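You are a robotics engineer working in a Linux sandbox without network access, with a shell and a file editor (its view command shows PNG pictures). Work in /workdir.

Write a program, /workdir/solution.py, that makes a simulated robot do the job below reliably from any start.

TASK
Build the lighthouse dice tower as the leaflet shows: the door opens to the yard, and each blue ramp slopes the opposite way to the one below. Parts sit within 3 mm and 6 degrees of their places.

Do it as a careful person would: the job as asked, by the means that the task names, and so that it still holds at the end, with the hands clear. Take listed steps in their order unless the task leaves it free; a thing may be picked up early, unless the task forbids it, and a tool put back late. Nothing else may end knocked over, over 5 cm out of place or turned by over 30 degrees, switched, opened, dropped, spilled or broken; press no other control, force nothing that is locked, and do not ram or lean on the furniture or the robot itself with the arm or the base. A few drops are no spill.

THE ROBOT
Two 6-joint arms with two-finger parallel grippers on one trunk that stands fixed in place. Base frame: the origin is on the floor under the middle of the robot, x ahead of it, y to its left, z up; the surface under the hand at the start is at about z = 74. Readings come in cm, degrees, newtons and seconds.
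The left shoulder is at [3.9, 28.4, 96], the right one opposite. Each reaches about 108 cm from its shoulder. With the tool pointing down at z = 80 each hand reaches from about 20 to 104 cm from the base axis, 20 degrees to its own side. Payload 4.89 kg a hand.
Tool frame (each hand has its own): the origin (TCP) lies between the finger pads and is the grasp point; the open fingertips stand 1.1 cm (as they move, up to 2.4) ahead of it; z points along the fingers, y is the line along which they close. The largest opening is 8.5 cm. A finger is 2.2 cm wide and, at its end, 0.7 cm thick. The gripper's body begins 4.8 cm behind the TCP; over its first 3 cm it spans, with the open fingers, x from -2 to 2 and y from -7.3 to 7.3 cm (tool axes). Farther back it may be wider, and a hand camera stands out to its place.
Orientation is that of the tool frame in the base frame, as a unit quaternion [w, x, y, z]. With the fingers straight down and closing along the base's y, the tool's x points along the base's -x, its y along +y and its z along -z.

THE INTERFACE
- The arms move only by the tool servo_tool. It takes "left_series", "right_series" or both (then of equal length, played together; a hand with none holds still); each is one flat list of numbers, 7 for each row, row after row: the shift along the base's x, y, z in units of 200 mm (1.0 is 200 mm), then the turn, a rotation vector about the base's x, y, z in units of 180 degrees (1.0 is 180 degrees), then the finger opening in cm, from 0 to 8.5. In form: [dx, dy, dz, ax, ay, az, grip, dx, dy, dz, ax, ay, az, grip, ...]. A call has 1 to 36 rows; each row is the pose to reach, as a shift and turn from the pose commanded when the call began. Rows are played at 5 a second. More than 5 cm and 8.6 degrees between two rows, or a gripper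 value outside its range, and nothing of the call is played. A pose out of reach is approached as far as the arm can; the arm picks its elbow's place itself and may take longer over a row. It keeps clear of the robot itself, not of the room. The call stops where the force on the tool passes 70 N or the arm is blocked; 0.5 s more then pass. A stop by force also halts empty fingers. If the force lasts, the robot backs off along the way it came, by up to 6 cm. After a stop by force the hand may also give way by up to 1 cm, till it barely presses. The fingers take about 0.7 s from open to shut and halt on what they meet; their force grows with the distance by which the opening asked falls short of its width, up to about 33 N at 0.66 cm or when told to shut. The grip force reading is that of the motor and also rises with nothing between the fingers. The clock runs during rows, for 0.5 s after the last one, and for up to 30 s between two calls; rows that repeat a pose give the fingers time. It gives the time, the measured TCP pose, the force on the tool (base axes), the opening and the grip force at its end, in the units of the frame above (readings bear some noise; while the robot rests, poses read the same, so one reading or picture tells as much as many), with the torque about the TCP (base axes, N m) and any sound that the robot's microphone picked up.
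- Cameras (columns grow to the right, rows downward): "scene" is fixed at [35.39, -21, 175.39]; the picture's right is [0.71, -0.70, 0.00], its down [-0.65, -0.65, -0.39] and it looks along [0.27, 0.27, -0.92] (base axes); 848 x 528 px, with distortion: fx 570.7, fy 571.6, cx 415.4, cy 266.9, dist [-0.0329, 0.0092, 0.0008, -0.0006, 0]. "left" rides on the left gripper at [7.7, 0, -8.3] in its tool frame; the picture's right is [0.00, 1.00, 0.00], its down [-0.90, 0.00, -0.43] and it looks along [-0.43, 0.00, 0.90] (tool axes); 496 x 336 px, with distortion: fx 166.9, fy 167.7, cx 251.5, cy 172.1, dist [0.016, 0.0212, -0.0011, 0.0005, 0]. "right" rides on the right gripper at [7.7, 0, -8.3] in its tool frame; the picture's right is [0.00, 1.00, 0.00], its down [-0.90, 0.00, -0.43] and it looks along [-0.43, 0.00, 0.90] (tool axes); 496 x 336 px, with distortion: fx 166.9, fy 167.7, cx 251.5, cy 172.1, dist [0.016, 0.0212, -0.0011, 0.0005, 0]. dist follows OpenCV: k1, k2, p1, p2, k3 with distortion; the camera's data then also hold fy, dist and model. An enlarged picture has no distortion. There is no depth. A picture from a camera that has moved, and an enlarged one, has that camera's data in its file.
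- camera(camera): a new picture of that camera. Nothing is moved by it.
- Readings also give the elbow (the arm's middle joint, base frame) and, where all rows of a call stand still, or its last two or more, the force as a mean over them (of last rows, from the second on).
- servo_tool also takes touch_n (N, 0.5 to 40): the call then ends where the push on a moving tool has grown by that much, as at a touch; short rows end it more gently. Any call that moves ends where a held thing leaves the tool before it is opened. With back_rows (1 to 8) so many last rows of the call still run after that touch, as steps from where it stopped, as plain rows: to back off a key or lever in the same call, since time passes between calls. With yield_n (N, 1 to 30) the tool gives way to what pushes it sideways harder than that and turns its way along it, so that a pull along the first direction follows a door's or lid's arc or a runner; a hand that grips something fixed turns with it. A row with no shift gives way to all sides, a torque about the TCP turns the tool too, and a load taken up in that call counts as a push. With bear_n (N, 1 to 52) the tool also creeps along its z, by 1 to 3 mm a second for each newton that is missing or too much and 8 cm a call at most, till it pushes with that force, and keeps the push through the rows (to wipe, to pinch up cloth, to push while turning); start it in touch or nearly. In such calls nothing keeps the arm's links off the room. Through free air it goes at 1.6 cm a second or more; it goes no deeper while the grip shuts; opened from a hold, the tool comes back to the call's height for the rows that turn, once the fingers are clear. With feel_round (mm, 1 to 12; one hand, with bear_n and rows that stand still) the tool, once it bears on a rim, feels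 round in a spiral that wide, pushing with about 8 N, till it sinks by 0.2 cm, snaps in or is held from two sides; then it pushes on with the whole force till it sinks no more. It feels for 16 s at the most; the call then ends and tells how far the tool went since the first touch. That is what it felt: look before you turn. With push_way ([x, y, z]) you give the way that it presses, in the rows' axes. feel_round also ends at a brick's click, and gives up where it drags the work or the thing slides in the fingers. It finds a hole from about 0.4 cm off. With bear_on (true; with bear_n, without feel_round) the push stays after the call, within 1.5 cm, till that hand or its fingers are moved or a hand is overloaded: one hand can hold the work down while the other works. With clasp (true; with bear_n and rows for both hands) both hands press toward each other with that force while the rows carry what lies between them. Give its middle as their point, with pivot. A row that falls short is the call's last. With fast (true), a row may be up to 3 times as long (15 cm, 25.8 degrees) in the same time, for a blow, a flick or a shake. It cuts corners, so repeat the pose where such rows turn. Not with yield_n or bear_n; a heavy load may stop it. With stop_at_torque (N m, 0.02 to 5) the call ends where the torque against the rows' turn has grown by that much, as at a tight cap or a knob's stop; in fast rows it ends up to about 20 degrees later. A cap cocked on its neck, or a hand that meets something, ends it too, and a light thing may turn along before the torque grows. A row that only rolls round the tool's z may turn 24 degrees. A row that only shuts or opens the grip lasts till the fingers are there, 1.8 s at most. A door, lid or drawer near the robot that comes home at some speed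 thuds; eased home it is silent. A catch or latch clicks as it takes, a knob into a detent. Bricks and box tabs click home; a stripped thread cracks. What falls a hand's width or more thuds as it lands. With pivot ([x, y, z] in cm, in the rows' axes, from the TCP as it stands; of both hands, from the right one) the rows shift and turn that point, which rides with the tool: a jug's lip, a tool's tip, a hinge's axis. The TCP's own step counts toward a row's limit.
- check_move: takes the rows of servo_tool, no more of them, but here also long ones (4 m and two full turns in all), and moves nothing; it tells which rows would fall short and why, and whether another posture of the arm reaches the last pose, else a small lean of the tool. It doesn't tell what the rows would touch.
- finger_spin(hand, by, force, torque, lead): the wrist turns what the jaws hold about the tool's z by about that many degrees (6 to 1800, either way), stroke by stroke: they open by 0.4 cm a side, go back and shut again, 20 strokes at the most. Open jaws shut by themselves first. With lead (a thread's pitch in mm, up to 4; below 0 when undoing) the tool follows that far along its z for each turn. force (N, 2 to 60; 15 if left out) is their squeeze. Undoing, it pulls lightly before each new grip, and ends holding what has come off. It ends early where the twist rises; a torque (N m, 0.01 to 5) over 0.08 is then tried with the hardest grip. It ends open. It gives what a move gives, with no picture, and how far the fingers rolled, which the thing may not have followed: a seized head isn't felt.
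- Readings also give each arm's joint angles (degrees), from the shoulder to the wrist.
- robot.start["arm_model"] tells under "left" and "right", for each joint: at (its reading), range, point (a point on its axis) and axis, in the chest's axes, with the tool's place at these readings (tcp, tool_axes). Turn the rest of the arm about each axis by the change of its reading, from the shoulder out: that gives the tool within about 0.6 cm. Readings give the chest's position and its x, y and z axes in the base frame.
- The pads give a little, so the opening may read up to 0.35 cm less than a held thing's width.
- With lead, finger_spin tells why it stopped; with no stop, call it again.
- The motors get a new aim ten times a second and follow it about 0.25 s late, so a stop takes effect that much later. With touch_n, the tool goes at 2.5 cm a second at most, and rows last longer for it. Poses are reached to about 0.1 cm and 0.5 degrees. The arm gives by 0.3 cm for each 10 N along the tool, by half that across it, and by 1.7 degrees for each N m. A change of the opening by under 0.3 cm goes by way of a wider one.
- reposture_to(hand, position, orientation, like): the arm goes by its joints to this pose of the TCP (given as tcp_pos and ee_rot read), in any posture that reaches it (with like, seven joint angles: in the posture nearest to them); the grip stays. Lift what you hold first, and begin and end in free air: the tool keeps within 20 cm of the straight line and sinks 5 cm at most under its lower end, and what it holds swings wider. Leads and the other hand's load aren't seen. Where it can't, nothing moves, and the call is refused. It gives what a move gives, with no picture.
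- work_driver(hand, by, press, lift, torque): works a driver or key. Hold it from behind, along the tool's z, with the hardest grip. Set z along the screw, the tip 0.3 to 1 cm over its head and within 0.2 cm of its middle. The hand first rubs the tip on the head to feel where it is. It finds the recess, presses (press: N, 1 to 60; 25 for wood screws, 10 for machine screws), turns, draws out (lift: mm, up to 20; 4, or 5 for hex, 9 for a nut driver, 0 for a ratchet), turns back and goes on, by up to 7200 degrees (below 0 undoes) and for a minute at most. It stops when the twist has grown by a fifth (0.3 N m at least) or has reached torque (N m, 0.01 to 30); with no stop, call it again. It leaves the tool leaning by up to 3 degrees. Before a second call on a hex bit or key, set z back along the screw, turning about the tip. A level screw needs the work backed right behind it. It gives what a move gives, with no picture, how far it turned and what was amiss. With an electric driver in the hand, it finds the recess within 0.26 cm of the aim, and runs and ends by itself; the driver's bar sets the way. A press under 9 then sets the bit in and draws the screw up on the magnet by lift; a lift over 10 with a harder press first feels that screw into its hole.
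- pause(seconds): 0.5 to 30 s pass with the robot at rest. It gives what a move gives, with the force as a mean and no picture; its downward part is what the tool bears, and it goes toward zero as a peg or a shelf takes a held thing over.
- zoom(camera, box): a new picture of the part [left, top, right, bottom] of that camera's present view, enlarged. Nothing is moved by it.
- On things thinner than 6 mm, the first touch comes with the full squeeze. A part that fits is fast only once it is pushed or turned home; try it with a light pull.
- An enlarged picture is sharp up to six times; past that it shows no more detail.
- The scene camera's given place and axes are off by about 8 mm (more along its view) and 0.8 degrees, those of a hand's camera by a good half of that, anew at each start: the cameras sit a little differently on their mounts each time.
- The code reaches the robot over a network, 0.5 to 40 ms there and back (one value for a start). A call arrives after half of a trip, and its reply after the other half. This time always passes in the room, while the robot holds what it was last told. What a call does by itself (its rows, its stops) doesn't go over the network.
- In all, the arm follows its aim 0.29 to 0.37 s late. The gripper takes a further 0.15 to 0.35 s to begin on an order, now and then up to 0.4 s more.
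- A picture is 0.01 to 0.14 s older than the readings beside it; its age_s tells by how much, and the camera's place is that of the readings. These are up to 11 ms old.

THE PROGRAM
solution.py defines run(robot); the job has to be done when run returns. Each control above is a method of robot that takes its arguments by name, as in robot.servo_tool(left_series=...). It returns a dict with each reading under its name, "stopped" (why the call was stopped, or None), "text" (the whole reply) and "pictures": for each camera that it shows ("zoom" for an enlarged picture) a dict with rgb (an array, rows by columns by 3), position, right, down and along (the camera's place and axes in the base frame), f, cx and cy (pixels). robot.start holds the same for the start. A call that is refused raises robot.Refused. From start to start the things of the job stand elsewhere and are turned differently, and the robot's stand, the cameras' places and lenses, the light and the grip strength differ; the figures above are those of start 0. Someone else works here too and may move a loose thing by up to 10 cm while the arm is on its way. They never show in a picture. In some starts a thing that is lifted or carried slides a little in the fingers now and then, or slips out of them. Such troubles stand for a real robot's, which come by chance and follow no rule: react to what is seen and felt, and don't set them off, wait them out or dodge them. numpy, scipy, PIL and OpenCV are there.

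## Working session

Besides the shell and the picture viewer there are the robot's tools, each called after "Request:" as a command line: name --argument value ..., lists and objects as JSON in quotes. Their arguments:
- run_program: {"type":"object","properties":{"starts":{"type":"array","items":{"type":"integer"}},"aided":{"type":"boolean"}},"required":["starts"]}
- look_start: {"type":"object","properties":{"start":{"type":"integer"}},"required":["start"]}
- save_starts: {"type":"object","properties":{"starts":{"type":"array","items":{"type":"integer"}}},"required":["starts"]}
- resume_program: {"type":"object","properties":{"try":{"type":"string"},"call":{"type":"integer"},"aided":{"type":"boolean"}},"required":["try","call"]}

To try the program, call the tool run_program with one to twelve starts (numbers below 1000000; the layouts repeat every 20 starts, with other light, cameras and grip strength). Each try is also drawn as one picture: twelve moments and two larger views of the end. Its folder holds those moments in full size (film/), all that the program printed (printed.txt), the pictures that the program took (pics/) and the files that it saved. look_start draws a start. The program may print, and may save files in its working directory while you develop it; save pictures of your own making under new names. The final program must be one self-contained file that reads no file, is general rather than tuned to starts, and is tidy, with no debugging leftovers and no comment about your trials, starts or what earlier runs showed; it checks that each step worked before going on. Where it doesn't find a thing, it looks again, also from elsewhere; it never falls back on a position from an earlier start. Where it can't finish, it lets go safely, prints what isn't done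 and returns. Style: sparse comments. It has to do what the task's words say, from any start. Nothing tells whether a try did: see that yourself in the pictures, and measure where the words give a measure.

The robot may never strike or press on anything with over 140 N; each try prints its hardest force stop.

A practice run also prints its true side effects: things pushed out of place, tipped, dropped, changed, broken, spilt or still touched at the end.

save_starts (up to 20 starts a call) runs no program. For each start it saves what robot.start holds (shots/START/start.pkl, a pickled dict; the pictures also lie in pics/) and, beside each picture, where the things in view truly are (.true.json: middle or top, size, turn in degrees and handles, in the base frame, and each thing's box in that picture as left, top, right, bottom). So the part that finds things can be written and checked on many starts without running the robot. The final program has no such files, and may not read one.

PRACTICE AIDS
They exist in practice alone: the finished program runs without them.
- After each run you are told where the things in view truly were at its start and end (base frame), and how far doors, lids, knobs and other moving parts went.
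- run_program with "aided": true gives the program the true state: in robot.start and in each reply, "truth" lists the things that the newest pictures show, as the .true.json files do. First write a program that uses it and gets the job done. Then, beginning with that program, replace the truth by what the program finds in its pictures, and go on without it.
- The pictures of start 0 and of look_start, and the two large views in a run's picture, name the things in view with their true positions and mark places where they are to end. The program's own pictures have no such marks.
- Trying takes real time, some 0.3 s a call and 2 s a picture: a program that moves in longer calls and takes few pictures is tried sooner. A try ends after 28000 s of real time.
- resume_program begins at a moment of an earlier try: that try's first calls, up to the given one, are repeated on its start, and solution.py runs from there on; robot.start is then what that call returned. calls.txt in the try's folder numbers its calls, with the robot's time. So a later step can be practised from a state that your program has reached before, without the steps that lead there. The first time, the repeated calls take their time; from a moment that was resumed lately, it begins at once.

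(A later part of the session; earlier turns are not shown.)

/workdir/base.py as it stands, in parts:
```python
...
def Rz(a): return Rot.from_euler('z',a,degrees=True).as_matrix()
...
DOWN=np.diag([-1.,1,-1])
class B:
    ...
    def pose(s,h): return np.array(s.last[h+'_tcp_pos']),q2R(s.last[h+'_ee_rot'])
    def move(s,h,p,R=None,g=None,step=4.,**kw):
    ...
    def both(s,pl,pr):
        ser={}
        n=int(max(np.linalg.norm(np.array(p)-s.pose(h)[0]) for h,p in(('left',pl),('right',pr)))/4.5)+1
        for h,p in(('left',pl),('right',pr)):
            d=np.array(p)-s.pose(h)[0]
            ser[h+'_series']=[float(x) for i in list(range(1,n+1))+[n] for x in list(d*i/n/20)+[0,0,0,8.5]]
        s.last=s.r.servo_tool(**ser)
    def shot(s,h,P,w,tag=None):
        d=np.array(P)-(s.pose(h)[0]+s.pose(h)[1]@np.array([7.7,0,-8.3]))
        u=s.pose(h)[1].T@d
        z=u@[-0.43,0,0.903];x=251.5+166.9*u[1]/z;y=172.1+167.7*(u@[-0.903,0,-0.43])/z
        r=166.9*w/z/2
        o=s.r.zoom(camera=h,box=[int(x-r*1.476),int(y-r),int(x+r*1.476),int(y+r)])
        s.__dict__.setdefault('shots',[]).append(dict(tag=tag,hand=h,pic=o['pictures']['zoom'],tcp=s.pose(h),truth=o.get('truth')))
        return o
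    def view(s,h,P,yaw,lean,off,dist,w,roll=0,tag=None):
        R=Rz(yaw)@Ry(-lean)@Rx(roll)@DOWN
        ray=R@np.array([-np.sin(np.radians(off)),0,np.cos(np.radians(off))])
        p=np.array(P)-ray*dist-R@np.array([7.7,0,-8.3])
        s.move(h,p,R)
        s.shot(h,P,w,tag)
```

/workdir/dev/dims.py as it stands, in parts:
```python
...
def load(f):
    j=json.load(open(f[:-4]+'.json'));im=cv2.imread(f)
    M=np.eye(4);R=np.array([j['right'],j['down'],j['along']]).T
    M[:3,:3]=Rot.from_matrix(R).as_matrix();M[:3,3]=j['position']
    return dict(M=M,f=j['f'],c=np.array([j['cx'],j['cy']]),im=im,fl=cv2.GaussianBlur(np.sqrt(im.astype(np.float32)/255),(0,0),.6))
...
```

View /workdir/pics/a.png

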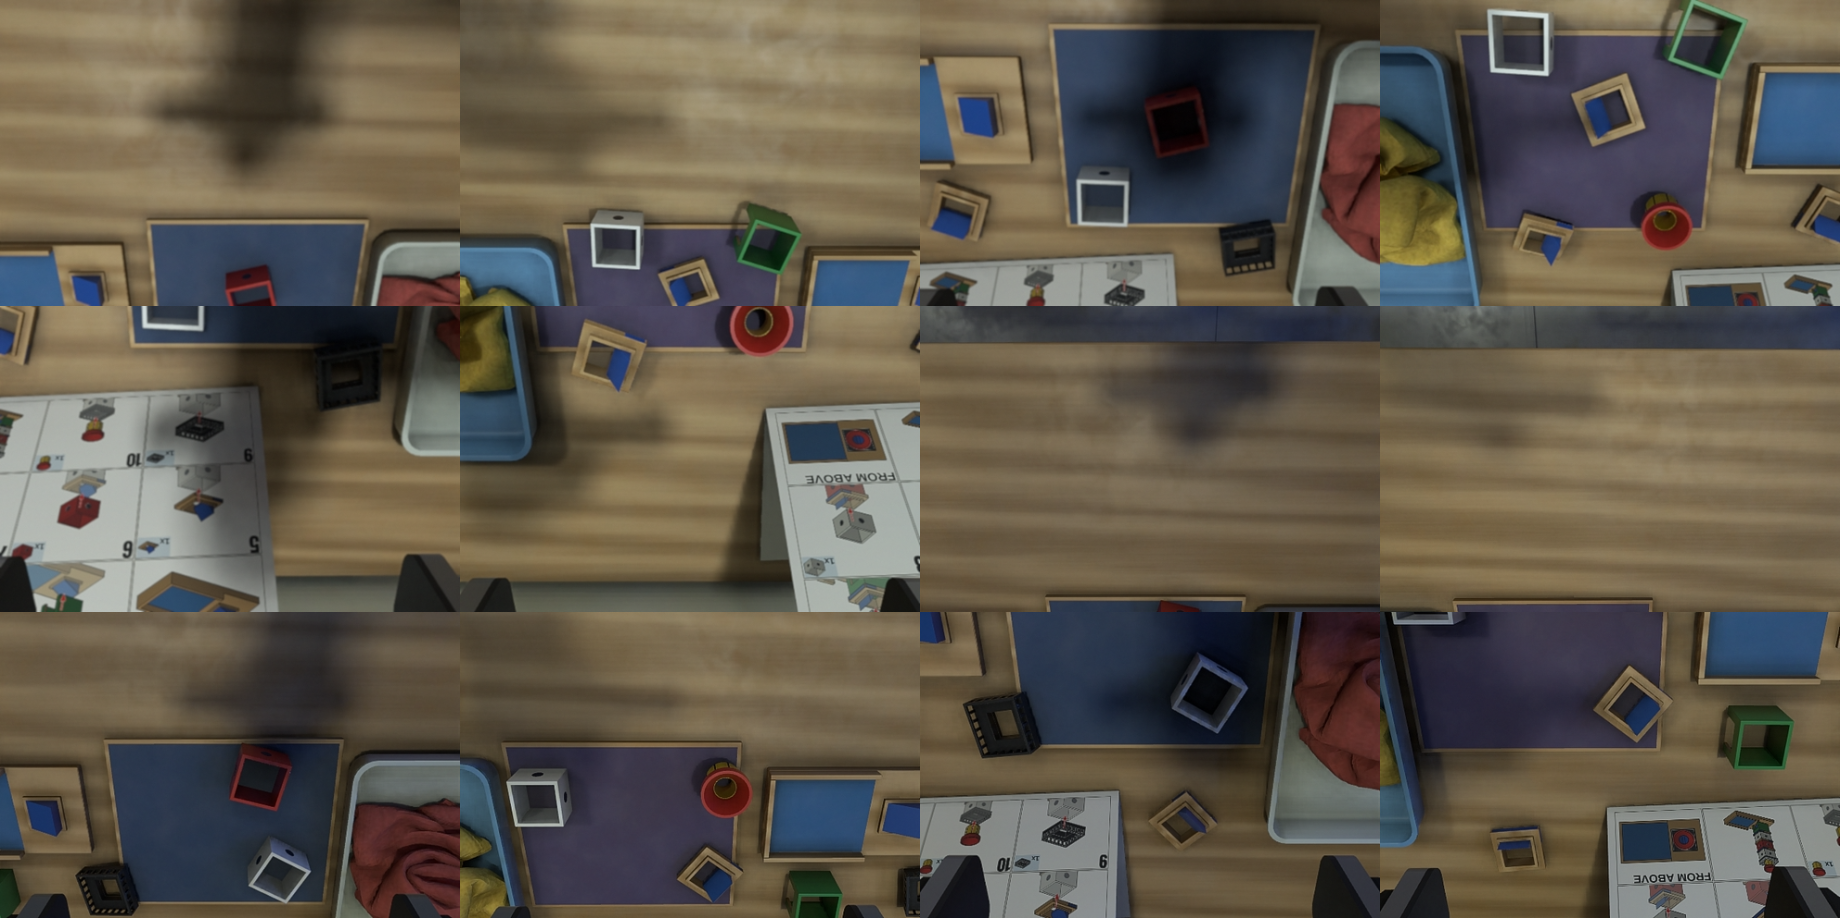

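```bash
cd /workdir; cat base.py > solution.py; cat >> solution.py <<'EOF'
def run(robot):
    b=B(robot)
    b.move('left',[50,40,105])
    b.move('right',[62,7.5,84],DOWN)
    out=[];cum=np.zeros(3)
    def raw(d,n=2):
        nonlocal cum
        cum=cum+d
        b.last=robot.servo_tool(right_series=(list(np.array(d)/20)+[0,0,0,8.5])*n)
        o=robot.zoom(camera='right',box=[210,145,293,201])
        out.append((cum.copy(),b.last['right_tcp_pos'],o['pictures']['zoom'],b.last['right_joint angles']))
    raw([0,0,0])
    for ax in(0,1):
        for k in [1]*6+[-1]*6:
            raw(np.eye(3)[ax]*k*.03)
    for k in range(3):
        raw([0,0,1]);raw([0,0,-1])
    pickle.dump(out,open('stair.pkl','wb'))
EOF
```

```text
(no output)
```

Request:
run_program --starts '[16]' --aided true

```text
start 16: the program ran to its end; ended at 39 s after 64 calls; force stops 0; side effects: none; picture: runs/008_start16/film.png
truly, at the start (base frame, cm): green door storey middle [56.2, -31.8, 77.4], turned -142.0 degrees; ramp deck middle [48.0, 6.3, 75.6], turned 128.0 degrees; white storey middle [76.0, 29.7, 76.8], turned 99.0 degrees; ramp deck middle [58.8, -24.0, 76.5], turned -90.0 degrees; red storey middle [61.0, 34.0, 76.9], turned -23.0 degrees; ramp deck middle [70.6, -31.8, 76.5], turned 66.0 degrees; white storey middle [47.7, -16.0, 76.0], turned 0.0 degrees; black gallery middle [49.0, 16.9, 75.3], turned -136.0 degrees; yellow lamp room middle [65.2, -14.5, 77.5], turned -40.0 degrees; blue parts board middle [64.3, 28.0, 74.4], turned -90.0 degrees; red t-shirt middle [69.0, 52.4, 77.6]; purple parts board middle [64.3, -24.0, 74.4], turned -90.0 degrees; white wash tub middle [69.8, 52.8, 76.2], turned 90.0 degrees; dice yard middle [61.8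, 2.0, 75.9], turned -90.0 degrees; yellow t-shirt middle [70.6, -48.4, 77.6]
truly, at the end (base frame, cm): green door storey middle [56.2, -31.8, 77.4], turned -142.0 degrees; ramp deck middle [48.0, 6.3, 75.6], turned 128.0 degrees; white storey middle [76.0, 29.7, 76.8], turned 99.0 degrees; ramp deck middle [58.8, -24.0, 76.5], turned -90.0 degrees; red storey middle [61.0, 34.0, 76.9], turned -23.0 degrees; ramp deck middle [70.6, -31.8, 76.5], turned 66.0 degrees; white storey middle [47.7, -16.0, 76.0], turned 0.0 degrees; black gallery middle [49.0, 16.9, 75.3], turned -136.0 degrees; yellow lamp room middle [65.2, -14.5, 77.5], turned -40.0 degrees; dice yard middle [61.8, 2.0, 75.9], turned -90.0 degrees; blue parts board middle [64.3, 28.0, 74.4], turned -90.0 degrees; lighthouse leaflet middle [90.6, -1.7, 87.3], turned -88.0 degrees; purple parts board middle [64.3, -24.0, 74.4], turned -90.0 degrees; red t-shirt middle [69.0, 52.4, 77.6]; white wash tub middle [69.8, 52.8, 76.2], turned 90.0 degrees
move left [ 50  40 105] [50.05, 39.95, 104.96] [0.001, 0.0, 1.0, -0.001] None [-0.6, 0.5, -0.4] 8.52 [] 1.6
move right [62.   7.5 84. ] [62.07, 7.49, 83.98] [0.0, 0.0, 1.0, -0.001] None [0.1, 0.6, 0.2] 8.5 [] 2.6
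```

```bash
cd /workdir; D=$(ls -d runs/*| tail -1); cat > dev/stair.py <<EOF
import pickle,numpy as np,cv2,glob
o=pickle.load(open(glob.glob('$D/**/stair.pkl',recursive=True)[0],'rb'))
g=lambda p:cv2.GaussianBlur(p['rgb'][...,0].astype(np.float32),(0,0),1)
for c,t,p,j in o:
    if c[2]>.5: continue
    w=np.eye(2,3,dtype=np.float32)
    cv2.findTransformECC(g(o[0][2]),g(p),w,cv2.MOTION_TRANSLATION,(3,100,1e-5))
    s=-w[:,2]*18.2/p['f']
    dc=p['position']-o[0][2]['position'];da=p['along']-o[0][2]['along']
    pred=np.array([(dc+18.2*da)@p['down'],(dc+18.2*da)@p['right']])
    print(c[:2].round(2),'tcp',(np.array(t)-o[0][1]).round(2),'cam',dc.round(2),'pred',pred.round(3),'seen',s[::-1].round(3))
EOF
python3 dev/stair.py
```

```text
[0. 0.] tcp [0. 0. 0.] cam [0. 0. 0.] pred [0. 0.] seen [0. 0.]
[0.03 0.  ] tcp [0. 0. 0.] cam [-0.01  0.    0.  ] pred [-0.011 -0.002] seen [-0.003 -0.   ]
[0.06 0.  ] tcp [0. 0. 0.] cam [-0.01  0.    0.  ] pred [-0.011 -0.002] seen [-0.002 -0.   ]
[0.09 0.  ] tcp [0. 0. 0.] cam [-0.01  0.    0.  ] pred [-0.011 -0.002] seen [-0.002 -0.001]
[0.12 0.  ] tcp [0.08 0.   0.01] cam [ 0.08 -0.02  0.01] pred [ 0.071 -0.024] seen [ 0.084 -0.026]
[0.15 0.  ] tcp [0.08 0.   0.02] cam [ 0.08 -0.02  0.01] pred [ 0.071 -0.024] seen [ 0.083 -0.023]
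[0.18 0.  ] tcp [0.08 0.   0.02] cam [ 0.08 -0.02  0.01] pred [ 0.071 -0.024] seen [ 0.083 -0.023]
[0.15 0.  ] tcp [0.08 0.   0.02] cam [ 0.08 -0.02  0.01] pred [ 0.071 -0.024] seen [ 0.083 -0.023]
[0.12 0.  ] tcp [0.08 0.   0.02] cam [ 0.08 -0.02  0.01] pred [ 0.071 -0.024] seen [ 0.084 -0.023]
[0.09 0.  ] tcp [0.01 0.07 0.  ] cam [0.05 0.07 0.01] pred [0.049 0.07 ] seen [0.036 0.059]
[0.06 0.  ] tcp [0.02 0.07 0.01] cam [0.05 0.07 0.02] pred [0.054 0.07 ] seen [0.042 0.058]
[0.03 0.  ] tcp [0.02 0.07 0.01] cam [0.05 0.07 0.01] pred [0.049 0.07 ] seen [0.041 0.058]
[0. 0.] tcp [-0.08  0.12  0.  ] cam [-0.06  0.08  0.01] pred [-0.052  0.08 ] seen [-0.047  0.081]
[0.   0.03] tcp [-0.08  0.12  0.  ] cam [-0.06  0.08  0.01] pred [-0.054  0.08 ] seen [-0.047  0.08 ]
[0.   0.06] tcp [-0.08  0.11  0.  ] cam [-0.06  0.07  0.01] pred [-0.054  0.07 ] seen [-0.046  0.078]
[0.   0.09] tcp [-0.08  0.12  0.  ] cam [-0.06  0.08  0.01] pred [-0.054  0.08 ] seen [-0.046  0.08 ]
[0.   0.12] tcp [-0.06  0.21  0.  ] cam [-0.04  0.18  0.01] pred [-0.033  0.176] seen [-0.026  0.176]
[0.   0.15] tcp [-0.06  0.21  0.  ] cam [-0.04  0.18  0.01] pred [-0.033  0.176] seen [-0.025  0.176]
[0.   0.18] tcp [-0.06  0.21  0.  ] cam [-0.03  0.18  0.01] pred [-0.024  0.176] seen [-0.024  0.175]
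[0.   0.15] tcp [-0.06  0.21  0.  ] cam [-0.03  0.18  0.01] pred [-0.024  0.176] seen [-0.024  0.174]
[0.   0.12] tcp [-0.06  0.11 -0.01] cam [-0.07  0.07  0.  ] pred [-0.069  0.072] seen [-0.049  0.078]
[0.   0.09] tcp [-0.06  0.12 -0.01] cam [-0.07  0.08  0.  ] pred [-0.069  0.082] seen [-0.052  0.08 ]
[0.   0.06] tcp [-0.07  0.12 -0.01] cam [-0.07  0.08  0.  ] pred [-0.069  0.082] seen [-0.051  0.081]
[0.   0.03] tcp [-0.07  0.12 -0.01] cam [-0.07  0.08  0.  ] pred [-0.069  0.082] seen [-0.051  0.081]
[0. 0.] tcp [-0.1   0.02  0.  ] cam [-0.09 -0.01 -0.01] pred [-0.088 -0.01 ] seen [-0.073 -0.018]
[0. 0.] tcp [-0.09  0.01  0.02] cam [-0.07  0.01  0.03] pred [-0.058  0.005] seen [-0.061 -0.018]
[0. 0.] tcp [-0.09  0.03  0.  ] cam [-0.08  0.    0.02] pred [-0.072 -0.004] seen [-0.064 -0.009]
[0. 0.] tcp [-0.07  0.02  0.04] cam [-0.07  0.01  0.03] pred [-0.056  0.008] seen [-0.055 -0.006]
```

```bash
cd /workdir; sed "s/^        print('move'.*//" base.py > solution.py; cat >> solution.py <<'EOF'
def run(robot):
    b=B(robot)
    tr={}
    def add(t):
        for o in t or []: tr[(o['name'],tuple(np.round(o['centre'][:2])))]=o
    add(robot.start['truth'])
    for x,ax in((42,44),(58,66),(74,88)):
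        b.both([x,23,112],[x,-23,112])
        b.shot('left',[ax,23,75],42,'survey');b.shot('right',[ax,-23,75],42,'survey')
    yard=[o for o in tr.values() if o['name']=='dice yard'][0]
    C=np.array(yard['centre'])+[0,1,0]
    b.both([50,45,108],[50,-45,108])
    for h,sg in(('left',1),('right',-1)):
        for yaw,lean,off,dist,w in [(0,0,12,34,17),(0,30,22,26,16),(90*sg,0,20,28,23),(-90*sg,0,20,28,23)]:
            b.view(h,C,yaw,lean,off,dist,w,tag='cal')
        for o in sorted(tr.values(),key=lambda o:o['centre'][0]):
            if 'size' in o and o['size'][0]<7 and (o['centre'][1]>2)==(sg>0):
                a=(o['yaw']+45)%90-45
                P=o['centre']
                if abs(P[1])>0: b.move(h,[min(P[0],b.pose(h)[0][0]),P[1],90],Rz(a)@DOWN)
                b.view(h,P,a,0,24,19,11,tag=('part',o))
                b.view(h,P,a-45*np.sign(a+.1),0,32,20,11,tag=('part',o))
        b.move(h,[50,45*sg,108],DOWN)
    pickle.dump((b.shots,list(tr.values())),open('data.pkl','wb'))
EOF
```

```text
(no output)
```

Request:
run_program --starts '[100,102,103,124,106,109,110,111,112,114,137,119]' --aided true

```text
start 100: the program ran to its end; ended at 92 s after 73 calls; force stops 0; side effects: none; picture: runs/009_start100/film.png
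truly, at the start (base frame, cm): green door storey middle [79.4, 14.4, 76.5], turned 92.0 degrees; ramp deck middle [50.9, -2.0, 75.6], turned -101.0 degrees; white storey middle [79.4, -0.2, 76.0], turned -97.0 degrees; ramp deck middle [49.6, -20.9, 75.6], turned -50.0 degrees; red storey middle [66.3, 38.9, 76.9], turned -153.0 degrees; ramp deck middle [67.0, -27.2, 76.5], turned -79.0 degrees; white storey middle [56.5, -11.3, 76.6], turned 21.0 degrees; black gallery middle [79.2, 26.6, 76.2], turned 141.0 degrees; yellow lamp room middle [84.7, -25.5, 76.3], turned -80.0 degrees; purple parts board middle [69.3, -19.0, 74.4], turned -90.0 degrees; yellow t-shirt middle [75.6, -43.4, 77.6]; blue parts board middle [69.3, 33.0, 74.4], turned -90.0 degrees; dice yard middle [66.8, 7.0, 75.9], turned -90.0 degrees; blue wash tub middle [74.8, -43.8, 76.2], turned 90.0 degrees
truly, at the end (base frame, cm): green door storey middle [79.4, 14.4, 76.5], turned 92.0 degrees; ramp deck middle [50.9, -2.0, 75.6], turned -101.0 degrees; white storey middle [79.4, -0.2, 76.0], turned -97.0 degrees; ramp deck middle [49.6, -20.9, 75.6], turned -50.0 degrees; red storey middle [66.3, 38.9, 76.9], turned -153.0 degrees; ramp deck middle [67.0, -27.2, 76.5], turned -79.0 degrees; white storey middle [56.5, -11.3, 76.6], turned 21.0 degrees; black gallery middle [79.2, 26.6, 76.2], turned 141.0 degrees; yellow lamp room middle [84.7, -25.5, 76.3], turned -80.0 degrees; yellow t-shirt middle [75.6, -43.4, 77.6]; blue parts board middle [69.3, 33.0, 74.4], turned -90.0 degrees; red t-shirt middle [74.0, 57.4, 77.6]; blue wash tub middle [74.8, -43.8, 76.2], turned 90.0 degrees; white wash tub middle [74.8, 57.8, 76.2], turned 90.0 degrees

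start 102: the program ran to its end; ended at 94 s after 73 calls; force stops 0; side effects: none; picture: runs/009_start102/film.png
truly, at the start (base frame, cm): green door storey middle [53.5, -7.8, 77.4], turned -105.0 degrees; ramp deck middle [51.1, 41.0, 76.5], turned 67.0 degrees; white storey middle [50.4, 25.6, 76.9], turned 180.0 degrees; ramp deck middle [46.1, -24.1, 76.1], turned -165.0 degrees; red storey middle [62.6, 29.9, 76.9], turned -168.0 degrees; ramp deck middle [43.3, 1.9, 75.6], turned 108.0 degrees; white storey middle [54.8, -18.0, 76.9], turned 174.0 degrees; black gallery middle [68.5, 5.7, 75.3], turned 2.0 degrees; yellow lamp room middle [84.0, -24.0, 76.6], turned -165.0 degrees; purple parts board middle [59.3, -19.0, 74.4], turned -90.0 degrees; blue parts board middle [59.3, 33.0, 74.4], turned -90.0 degrees; dice yard middle [56.8, 7.0, 75.9], turned -90.0 degrees; yellow t-shirt middle [65.6, -43.4, 77.6]; blue wash tub middle [64.8, -43.8, 76.2], turned 90.0 degrees; lighthouse leaflet middle [84.7, 11.0, 87.3], turned -89.0 degrees; red t-shirt middle [64.0, 57.4, 77.6]
truly, at the end (base frame, cm): green door storey middle [53.5, -7.8, 77.4], turned -105.0 degrees; ramp deck middle [51.1, 41.0, 76.5], turned 67.0 degrees; white storey middle [50.4, 25.6, 76.9], turned 180.0 degrees; ramp deck middle [46.1, -24.1, 76.1], turned -165.0 degrees; red storey middle [62.6, 29.9, 76.9], turned -168.0 degrees; ramp deck middle [43.3, 1.9, 75.6], turned 108.0 degrees; white storey middle [54.8, -18.0, 76.9], turned 174.0 degrees; black gallery middle [68.5, 5.7, 75.3], turned 2.0 degrees; yellow lamp room middle [84.0, -24.0, 76.6], turned -165.0 degrees; yellow t-shirt middle [65.6, -43.4, 77.6]; red t-shirt middle [64.0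, 57.4, 77.6]; blue wash tub middle [64.8, -43.8, 76.2], turned 90.0 degrees; blue parts board middle [59.3, 33.0, 74.4], turned -90.0 degrees; white wash tub middle [64.8, 57.8, 76.2], turned 90.0 degrees; purple parts board middle [59.3, -19.0, 74.4], turned -90.0 degrees

start 103: the program ran to its end; ended at 97 s after 73 calls; force stops 0; side effects: none; picture: runs/009_start103/film.png
truly, at the start (base frame, cm): green door storey middle [53.0, 9.1, 76.5], turned 162.0 degrees; ramp deck middle [52.9, -6.3, 75.6], turned 12.0 degrees; white storey middle [76.8, 34.9, 76.9], turned 125.0 degrees; ramp deck middle [50.3, -22.5, 75.6], turned 42.0 degrees; red storey middle [59.9, 28.6, 76.9], turned 73.0 degrees; ramp deck middle [62.3, -31.1, 76.5], turned -35.0 degrees; white storey middle [83.4, -24.8, 76.5], turned 13.0 degrees; black gallery middle [70.1, 23.9, 76.2], turned 105.0 degrees; yellow lamp room middle [80.1, 6.8, 76.6], turned -130.0 degrees; blue parts board middle [66.8, 27.4, 74.4], turned -88.0 degrees; purple parts board middle [69.4, -23.4, 74.4], turned -93.0 degrees; red t-shirt middle [74.0, 52.4, 77.6]; white wash tub middle [74.8, 52.8, 76.2], turned 90.0 degrees; dice yard middle [66.8, 2.0, 75.9], turned -90.0 degrees; yellow t-shirt middle [75.6, -48.4, 77.6]; blue wash tub middle [74.8, -48.8, 76.2], turned 90.0 degrees
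truly, at the end (base frame, cm): green door storey middle [53.0, 9.1, 76.5], turned 162.0 degrees; ramp deck middle [52.9, -6.3, 75.6], turned 12.0 degrees; white storey middle [76.8, 34.9, 76.9], turned 125.0 degrees; ramp deck middle [45.2, -14.7, 75.6], turned 36.0 degrees; red storey middle [59.9, 28.6, 76.9], turned 73.0 degrees; ramp deck middle [62.3, -31.1, 76.5], turned -35.0 degrees; white storey middle [83.4, -24.8, 76.5], turned 13.0 degrees; black gallery middle [70.1, 23.9, 76.2], turned 105.0 degrees; yellow lamp room middle [80.1, 6.8, 76.6], turned -130.0 degrees; red t-shirt middle [74.0, 52.4, 77.6]; yellow t-shirt middle [75.6, -48.4, 77.6]; blue parts board middle [66.8, 27.4, 74.4], turned -88.0 degrees; blue wash tub middle [74.8, -48.8, 76.2], turned 90.0 degrees; white wash tub middle [74.8, 52.8, 76.2], turned 90.0 degrees; purple parts board middle [69.4, -23.4, 74.4], turned -93.0 degrees

start 124: the program ran to its end; ended at 89 s after 73 calls; force stops 0; side effects: none; picture: runs/009_start124/film.png
truly, at the start (base frame, cm): green door storey middle [53.8, -13.9, 77.4], turned -109.0 degrees; ramp deck middle [73.1, 3.0, 75.6], turned 158.0 degrees; white storey middle [70.3, 19.8, 76.9], turned 177.0 degrees; ramp deck middle [60.8, -22.3, 76.5], turned 110.0 degrees; red storey middle [62.2, 27.3, 76.9], turned 104.0 degrees; ramp deck middle [75.9, -29.9, 76.4], turned -110.0 degrees; white storey middle [54.2, -30.2, 76.9], turned -4.0 degrees; black gallery middle [77.6, 36.1, 75.8], turned -80.0 degrees; yellow lamp room middle [72.0, -16.3, 77.5], turned -56.0 degrees; purple parts board middle [64.3, -24.0, 74.4], turned -90.0 degrees; blue parts board middle [64.3, 28.0, 74.4], turned -90.0 degrees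; red t-shirt middle [69.0, 52.4, 77.6]; white wash tub middle [69.8, 52.8, 76.2], turned 90.0 degrees; yellow t-shirt middle [70.6, -48.4, 77.6]; blue wash tub middle [69.8, -48.8, 76.2], turned 90.0 degrees; dice yard middle [61.8, 2.0, 75.9], turned -90.0 degrees
truly, at the end (base frame, cm): green door storey middle [53.8, -13.9, 77.4], turned -109.0 degrees; ramp deck middle [73.1, 3.0, 75.6], turned 158.0 degrees; white storey middle [70.3, 19.8, 76.9], turned 177.0 degrees; ramp deck middle [60.8, -22.3, 76.5], turned 110.0 degrees; red storey middle [62.2, 27.3, 76.9], turned 104.0 degrees; ramp deck middle [75.9, -29.9, 76.4], turned -110.0 degrees; white storey middle [54.2, -30.2, 76.9], turned -4.0 degrees; black gallery middle [77.6, 36.1, 75.8], turned -80.0 degrees; yellow lamp room middle [72.0, -16.3, 77.5], turned -56.0 degrees; red t-shirt middle [69.0, 52.4, 77.6]; yellow t-shirt middle [70.6, -48.4, 77.6]; blue wash tub middle [69.8, -48.8, 76.2], turned 90.0 degrees; white wash tub middle [69.8, 52.8, 76.2], turned 90.0 degrees; blue parts board middle [64.3, 28.0, 74.4], turned -90.0 degrees; purple parts board middle [64.3, -24.0, 74.4], turned -90.0 degrees

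start 106: the program crashed; ended at 6 s after 9 calls; force stops 0; side effects: none; picture: runs/009_start106/film.png
truly, at the start (base frame, cm): green door storey middle [59.3, -12.6, 77.4], turned 168.0 degrees; ramp deck middle [77.9, 34.1, 76.1], turned -22.0 degrees; white storey middle [51.4, 34.6, 76.5], turned 9.0 degrees; ramp deck middle [46.3, -10.3, 75.6], turned 27.0 degrees; red storey middle [61.5, 32.7, 76.9], turned 143.0 degrees; ramp deck middle [62.8, -29.7, 76.5], turned 131.0 degrees; white storey middle [44.3, -30.4, 76.0], turned 164.0 degrees; black gallery middle [73.4, 1.4, 75.3], turned -143.0 degrees; yellow lamp room middle [78.7, -33.2, 76.3], turned 93.0 degrees; blue parts board middle [64.3, 28.0, 74.4], turned -90.0 degrees; red t-shirt middle [69.0, 52.4, 77.6]; purple parts board middle [64.3, -24.0, 74.4], turned -90.0 degrees; white wash tub middle [69.8, 52.8, 76.2], turned 90.0 degrees; yellow t-shirt middle [70.6, -48.4, 77.6]; lighthouse leaflet middle [91.4, 1.9, 87.3], turned -92.0 degrees; blue wash tub middle [69.8, -48.8, 76.2], turned 90.0 degrees
truly, at the end (base frame, cm): green door storey middle [59.3, -12.6, 77.4], turned 168.0 degrees; ramp deck middle [77.9, 34.1, 76.1], turned -22.0 degrees; white storey middle [51.4, 34.6, 76.5], turned 9.0 degrees; ramp deck middle [46.3, -10.3, 75.6], turned 27.0 degrees; red storey middle [61.5, 32.7, 76.9], turned 143.0 degrees; ramp deck middle [62.8, -29.7, 76.5], turned 131.0 degrees; white storey middle [44.3, -30.4, 76.0], turned 164.0 degrees; black gallery middle [73.4, 1.4, 75.3], turned -143.0 degrees; yellow lamp room middle [78.7, -33.2, 76.3], turned 93.0 degrees; purple parts board middle [64.3, -24.0, 74.4], turned -90.0 degrees; blue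 parts board middle [64.3, 28.0, 74.4], turned -90.0 degrees; lighthouse leaflet middle [91.4, 1.9, 87.3], turned -92.0 degrees; yellow t-shirt middle [70.6, -48.4, 77.6]; dice yard middle [61.8, 2.0, 75.9], turned -90.0 degrees
Traceback (most recent call last):
  File "solution.py", line 69, in run
    yard=[o for o in tr.values() if o['name']=='dice yard'][0]
         ~~~~~~~~~~~~~~~~~~~~~~~~~~~~~~~~~~~~~~~~~~~~~~~~~~^^^
IndexError: list index out of range

start 109: the program ran to its end; ended at 87 s after 73 calls; force stops 0; side effects: none; picture: runs/009_start109/film.png
truly, at the start (base frame, cm): green door storey middle [67.7, -2.4, 76.5], turned -66.0 degrees; ramp deck middle [68.6, 9.2, 75.6], turned -32.0 degrees; white storey middle [66.3, 20.0, 76.9], turned -169.0 degrees; ramp deck middle [43.7, -23.1, 75.6], turned 131.0 degrees; red storey middle [45.7, 24.4, 76.5], turned 128.0 degrees; ramp deck middle [67.9, -31.2, 76.5], turned 153.0 degrees; white storey middle [57.3, -16.0, 76.9], turned -132.0 degrees; black gallery middle [73.4, 29.6, 75.5], turned 137.0 degrees; yellow lamp room middle [68.0, -18.6, 77.5], turned -26.0 degrees; blue parts board middle [59.3, 28.0, 74.4], turned -90.0 degrees; purple parts board middle [59.3, -24.0, 74.4], turned -90.0 degrees; yellow t-shirt middle [65.6, -48.4, 77.6]; dice yard middle [56.8, 2.0, 75.9], turned -90.0 degrees; blue wash tub middle [64.8, -48.8, 76.2], turned 90.0 degrees; lighthouse leaflet middle [85.2, -1.4, 87.3], turned -93.0 degrees; red t-shirt middle [64.0, 52.4, 77.6]
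truly, at the end (base frame, cm): green door storey middle [67.7, -2.4, 76.5], turned -66.0 degrees; ramp deck middle [68.6, 9.2, 75.6], turned -32.0 degrees; white storey middle [66.3, 20.0, 76.9], turned -169.0 degrees; ramp deck middle [43.7, -23.1, 75.6], turned 131.0 degrees; red storey middle [45.7, 24.4, 76.5], turned 128.0 degrees; ramp deck middle [67.9, -31.2, 76.5], turned 153.0 degrees; white storey middle [57.3, -16.0, 76.9], turned -132.0 degrees; black gallery middle [73.4, 29.6, 75.5], turned 137.0 degrees; yellow lamp room middle [68.0, -18.6, 77.5], turned -26.0 degrees; yellow t-shirt middle [65.6, -48.4, 77.6]; red t-shirt middle [64.0, 52.4, 77.6]; blue wash tub middle [64.8, -48.8, 76.2], turned 90.0 degrees; white wash tub middle [64.8, 52.8, 76.2], turned 90.0 degrees; blue parts board middle [59.3, 28.0, 74.4], turned -90.0 degrees; purple parts board middle [59.3, -24.0, 74.4], turned -90.0 degrees

start 110: the program ran to its end; ended at 96 s after 73 calls; force stops 0; side effects: none; picture: runs/009_start110/film.png
truly, at the start (base frame, cm): green door storey middle [51.0, -32.8, 77.0], turned -115.0 degrees; ramp deck middle [43.4, 26.4, 75.6], turned -14.0 degrees; white storey middle [58.4, 30.6, 76.9], turned -43.0 degrees; ramp deck middle [82.7, -28.4, 75.6], turned 65.0 degrees; red storey middle [59.7, 18.3, 76.9], turned 96.0 degrees; ramp deck middle [76.8, -2.3, 75.6], turned -2.0 degrees; white storey middle [60.7, -24.6, 76.9], turned -116.0 degrees; black gallery middle [72.9, 32.0, 76.2], turned 81.0 degrees; yellow lamp room middle [47.3, -11.5, 76.6], turned -93.0 degrees; purple parts board middle [64.3, -24.0, 74.4], turned -90.0 degrees; yellow t-shirt middle [70.6, -48.4, 77.6]; blue wash tub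 middle [69.8, -48.8, 76.2], turned 90.0 degrees; blue parts board middle [64.3, 28.0, 74.4], turned -90.0 degrees; dice yard middle [61.8, 2.0, 75.9], turned -90.0 degrees; lighthouse leaflet middle [92.3, 0.2, 87.3], turned -89.0 degrees; red t-shirt middle [69.0, 52.4, 77.6]
truly, at the end (base frame, cm): green door storey middle [51.0, -32.8, 77.0], turned -115.0 degrees; ramp deck middle [43.4, 26.4, 75.6], turned -14.0 degrees; white storey middle [58.4, 30.6, 76.9], turned -43.0 degrees; ramp deck middle [82.7, -28.4, 75.6], turned 65.0 degrees; red storey middle [59.7, 18.3, 76.9], turned 96.0 degrees; ramp deck middle [76.8, -2.3, 75.6], turned -2.0 degrees; white storey middle [60.7, -24.6, 76.9], turned -116.0 degrees; black gallery middle [72.9, 32.0, 76.2], turned 81.0 degrees; yellow lamp room middle [47.3, -11.5, 76.6], turned -93.0 degrees; yellow t-shirt middle [70.6, -48.4, 77.6]; red t-shirt middle [69.0, 52.4, 77.6]; blue wash tub middle [69.8, -48.8, 76.2], turned 90.0 degrees; white wash tub middle [69.8, 52.8, 76.2], turned 90.0 degrees; blue parts board middle [64.3, 28.0, 74.4], turned -90.0 degrees; purple parts board middle [64.3, -24.0, 74.4], turned -90.0 degrees

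start 111: the program ran to its end; ended at 92 s after 73 calls; force stops 0; side effects: none; picture: runs/009_start111/film.png
truly, at the start (base frame, cm): green door storey middle [66.0, -25.1, 77.4], turned -144.0 degrees; ramp deck middle [62.7, 26.9, 76.5], turned 114.0 degrees; white storey middle [79.9, 39.1, 76.7], turned -120.0 degrees; ramp deck middle [50.8, -11.8, 75.6], turned -49.0 degrees; red storey middle [78.3, 26.5, 76.9], turned 84.0 degrees; ramp deck middle [90.2, -22.3, 75.6], turned 112.0 degrees; white storey middle [55.4, -29.6, 76.4], turned -7.0 degrees; black gallery middle [77.8, 17.1, 75.8], turned -96.0 degrees; yellow lamp room middle [77.9, -2.5, 76.6], turned -16.0 degrees; purple parts board middle [69.3, -19.0, 74.4], turned -90.0 degrees; yellow t-shirt middle [75.6, -43.4, 77.6]; blue wash tub middle [74.8, -43.8, 76.2], turned 90.0 degrees; blue parts board middle [68.1, 31.8, 74.4], turned -89.0 degrees; dice yard middle [66.8, 7.0, 75.9], turned -90.0 degrees; lighthouse leaflet middle [95.0, 6.5, 87.3], turned -83.0 degrees
truly, at the end (base frame, cm): green door storey middle [66.0, -25.1, 77.4], turned -144.0 degrees; ramp deck middle [62.7, 26.9, 76.5], turned 114.0 degrees; white storey middle [79.9, 39.1, 76.7], turned -120.0 degrees; ramp deck middle [50.8, -11.8, 75.6], turned -49.0 degrees; red storey middle [78.3, 26.5, 76.9], turned 84.0 degrees; ramp deck middle [90.2, -22.3, 75.6], turned 112.0 degrees; white storey middle [55.4, -29.6, 76.4], turned -7.0 degrees; black gallery middle [77.8, 17.1, 75.8], turned -96.0 degrees; yellow lamp room middle [77.9, -2.5, 76.6], turned -16.0 degrees; yellow t-shirt middle [75.6, -43.4, 77.6]; blue parts board middle [68.1, 31.8, 74.4], turned -89.0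 degrees; red t-shirt middle [74.0, 57.4, 77.6]; blue wash tub middle [74.8, -43.8, 76.2], turned 90.0 degrees; white wash tub middle [74.8, 57.8, 76.2], turned 90.0 degrees

start 112: the program crashed; ended at 6 s after 9 calls; force stops 0; side effects: none; picture: runs/009_start112/film.png
truly, at the start (base frame, cm): green door storey middle [74.1, -34.5, 77.0], turned 136.0 degrees; ramp deck middle [67.7, -6.6, 75.6], turned -17.0 degrees; white storey middle [56.4, 22.4, 76.9], turned -52.0 degrees; ramp deck middle [46.3, -2.3, 75.6], turned -95.0 degrees; red storey middle [33.5, 10.1, 76.0], turned 103.0 degrees; ramp deck middle [65.9, -38.4, 76.5], turned -91.0 degrees; white storey middle [33.9, -32.7, 76.0], turned 77.0 degrees; black gallery middle [69.1, 14.9, 76.2], turned 166.0 degrees; yellow lamp room middle [41.7, -12.3, 76.6], turned 178.0 degrees; blue parts board middle [59.3, 18.0, 74.4], turned -90.0 degrees; purple parts board middle [60.5, -33.3, 74.4], turned -91.0 degrees; yellow t-shirt middle [65.6, -58.4, 77.6]; blue wash tub middle [64.8, -58.8, 76.2], turned 90.0 degrees; red t-shirt middle [64.0, 42.4, 77.6]; white wash tub middle [64.8, 42.8, 76.2], turned 90.0 degrees; lighthouse leaflet middle [85.2, -5.8, 87.3], turned -93.0 degrees
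truly, at the end (base frame, cm): green door storey middle [74.1, -34.5, 77.0], turned 136.0 degrees; ramp deck middle [67.7, -6.6, 75.6], turned -17.0 degrees; white storey middle [56.4, 22.4, 76.9], turned -52.0 degrees; ramp deck middle [46.3, -2.3, 75.6], turned -95.0 degrees; red storey middle [33.5, 10.1, 76.0], turned 103.0 degrees; ramp deck middle [65.9, -38.4, 76.5], turned -91.0 degrees; white storey middle [33.9, -32.7, 76.0], turned 77.0 degrees; black gallery middle [69.1, 14.9, 76.2], turned 166.0 degrees; yellow lamp room middle [41.7, -12.3, 76.6], turned 178.0 degrees; lighthouse leaflet middle [85.2, -5.8, 87.3], turned -93.0 degrees; blue parts board middle [59.3, 18.0, 74.4], turned -90.0 degrees; red t-shirt middle [64.0, 42.4, 77.6]; purple parts board middle [60.5, -33.3, 74.4], turned -91.0 degrees; white wash tub middle [64.8, 42.8, 76.2], turned 90.0 degrees; dice yard middle [56.8, -8.0, 75.9], turned -90.0 degrees
Traceback (most recent call last):
  File "solution.py", line 69, in run
    yard=[o for o in tr.values() if o['name']=='dice yard'][0]
         ~~~~~~~~~~~~~~~~~~~~~~~~~~~~~~~~~~~~~~~~~~~~~~~~~~^^^
IndexError: list index out of range

start 114: the program ran to its end; ended at 95 s after 73 calls; force stops 0; side effects: none; picture: runs/009_start114/film.png
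truly, at the start (base frame, cm): green door storey middle [45.3, -11.5, 77.0], turned 137.0 degrees; ramp deck middle [69.4, 1.0, 75.6], turned 159.0 degrees; white storey middle [71.3, 37.2, 76.7], turned 92.0 degrees; ramp deck middle [67.3, -9.5, 76.5], turned 93.0 degrees; red storey middle [62.6, 37.3, 76.9], turned -173.0 degrees; ramp deck middle [68.0, -27.3, 76.5], turned 6.0 degrees; white storey middle [40.7, -25.3, 76.0], turned -100.0 degrees; black gallery middle [62.0, 22.9, 76.2], turned 95.0 degrees; yellow lamp room middle [63.7, -18.2, 77.5], turned 19.0 degrees; blue parts board middle [59.3, 33.0, 74.4], turned -90.0 degrees; lighthouse leaflet middle [85.3, 13.1, 87.3], turned -88.0 degrees; purple parts board middle [59.3, -19.0, 74.4], turned -90.0 degrees; dice yard middle [56.8, 7.0, 75.9], turned -90.0 degrees; red t-shirt middle [64.0, 57.4, 77.6]; white wash tub middle [64.8, 57.8, 76.2], turned 90.0 degrees; yellow t-shirt middle [65.6, -43.4, 77.6]
truly, at the end (base frame, cm): green door storey middle [45.3, -11.5, 77.0], turned 137.0 degrees; ramp deck middle [69.4, 1.0, 75.6], turned 159.0 degrees; white storey middle [71.3, 37.2, 76.7], turned 92.0 degrees; ramp deck middle [67.3, -9.5, 76.5], turned 93.0 degrees; red storey middle [62.6, 37.3, 76.9], turned -173.0 degrees; ramp deck middle [68.0, -27.3, 76.5], turned 6.0 degrees; white storey middle [40.7, -25.3, 76.0], turned -100.0 degrees; black gallery middle [62.0, 22.9, 76.2], turned 95.0 degrees; yellow lamp room middle [63.7, -18.2, 77.5], turned 19.0 degrees; yellow t-shirt middle [65.6, -43.4, 77.6]; red t-shirt middle [64.0, 57.4, 77.6]; blue wash tub middle [64.8, -43.8, 76.2], turned 90.0 degrees; blue parts board middle [59.3, 33.0, 74.4], turned -90.0 degrees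; white wash tub middle [64.8, 57.8, 76.2], turned 90.0 degrees; purple parts board middle [59.3, -19.0, 74.4], turned -90.0 degrees

start 137: the program ran to its end; ended at 99 s after 73 calls; force stops 0; side effects: none; picture: runs/009_start137/film.png
truly, at the start (base frame, cm): green door storey middle [82.8, -6.4, 76.5], turned -90.0 degrees; ramp deck middle [94.5, 27.5, 75.6], turned -49.0 degrees; white storey middle [78.5, 29.3, 76.9], turned 61.0 degrees; ramp deck middle [79.6, -19.2, 76.5], turned -128.0 degrees; red storey middle [66.8, 26.8, 76.9], turned -15.0 degrees; ramp deck middle [98.0, -32.5, 75.6], turned 5.0 degrees; white storey middle [68.8, -37.8, 76.9], turned -90.0 degrees; black gallery middle [82.2, 8.6, 75.9], turned -170.0 degrees; yellow lamp room middle [67.2, -18.0, 77.5], turned 77.0 degrees; purple parts board middle [74.3, -29.0, 74.4], turned -90.0 degrees; blue parts board middle [74.3, 23.0, 74.4], turned -90.0 degrees; dice yard middle [71.8, -3.0, 75.9], turned -90.0 degrees; yellow t-shirt middle [80.6, -53.4, 77.6]
truly, at the end (base frame, cm): green door storey middle [82.8, -6.4, 76.5], turned -90.0 degrees; ramp deck middle [94.5, 27.5, 75.6], turned -49.0 degrees; white storey middle [78.5, 29.3, 76.9], turned 61.0 degrees; ramp deck middle [79.6, -19.2, 76.5], turned -128.0 degrees; red storey middle [66.8, 26.8, 76.9], turned -15.0 degrees; ramp deck middle [98.0, -32.5, 75.6], turned 5.0 degrees; white storey middle [68.8, -37.8, 76.9], turned -90.0 degrees; black gallery middle [82.2, 8.6, 75.9], turned -170.0 degrees; yellow lamp room middle [67.2, -18.0, 77.5], turned 77.0 degrees; red t-shirt middle [79.0, 47.4, 77.6]; yellow t-shirt middle [80.6, -53.4, 77.6]; purple parts board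 middle [74.3, -29.0, 74.4], turned -90.0 degrees; white wash tub middle [79.8, 47.8, 76.2], turned 90.0 degrees

start 119: the program ran to its end; ended at 88 s after 73 calls; force stops 0; side effects: none; picture: runs/009_start119/film.png
truly, at the start (base frame, cm): green door storey middle [49.9, -17.4, 76.5], turned -79.0 degrees; ramp deck middle [78.4, 2.0, 75.6], turned -61.0 degrees; white storey middle [60.0, 32.5, 76.9], turned 24.0 degrees; ramp deck middle [78.6, -9.5, 76.2], turned 148.0 degrees; red storey middle [47.8, 17.7, 76.0], turned -142.0 degrees; ramp deck middle [54.0, -28.0, 75.6], turned -65.0 degrees; white storey middle [51.1, -1.5, 76.0], turned -21.0 degrees; black gallery middle [67.1, 22.3, 76.2], turned -62.0 degrees; yellow lamp room middle [72.4, -32.1, 77.5], turned 104.0 degrees; yellow t-shirt middle [75.6, -48.4, 77.6]; purple parts board middle [69.3, -24.0, 74.4], turned -90.0 degrees; blue wash tub middle [74.8, -48.8, 76.2], turned 90.0 degrees; blue parts board middle [69.3, 28.0, 74.4], turned -90.0 degrees; dice yard middle [66.8, 2.0, 75.9], turned -90.0 degrees; red t-shirt middle [74.0, 52.4, 77.6]; white wash tub middle [74.8, 52.8, 76.2], turned 90.0 degrees
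truly, at the end (base frame, cm): green door storey middle [49.9, -17.4, 76.5], turned -79.0 degrees; ramp deck middle [78.4, 2.0, 75.6], turned -61.0 degrees; white storey middle [60.0, 32.5, 76.9], turned 24.0 degrees; ramp deck middle [78.6, -9.5, 76.2], turned 148.0 degrees; red storey middle [47.8, 17.7, 76.0], turned -142.0 degrees; ramp deck middle [54.0, -28.0, 75.6], turned -65.0 degrees; white storey middle [51.1, -1.5, 76.0], turned -21.0 degrees; black gallery middle [67.1, 22.3, 76.2], turned -62.0 degrees; yellow lamp room middle [72.4, -32.1, 77.5], turned 104.0 degrees; red t-shirt middle [74.0, 52.4, 77.6]; yellow t-shirt middle [75.6, -48.4, 77.6]; blue wash tub middle [74.8, -48.8, 76.2], turned 90.0 degrees; white wash tub middle [74.8, 52.8, 76.2], turned 90.0 degrees; blue parts board middle [69.3, 28.0, 74.4], turned -90.0 degrees; purple parts board middle [69.3, -24.0, 74.4], turned -90.0 degrees
```

```bash
cd /workdir; ls runs/*/data.pkl runs/*/*/data.pkl 2>/dev/null
```

```text
runs/009_start100/data.pkl
runs/009_start102/data.pkl
runs/009_start103/data.pkl
runs/009_start109/data.pkl
runs/009_start110/data.pkl
runs/009_start111/data.pkl
runs/009_start114/data.pkl
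runs/009_start119/data.pkl
runs/009_start124/data.pkl
runs/009_start137/data.pkl
```

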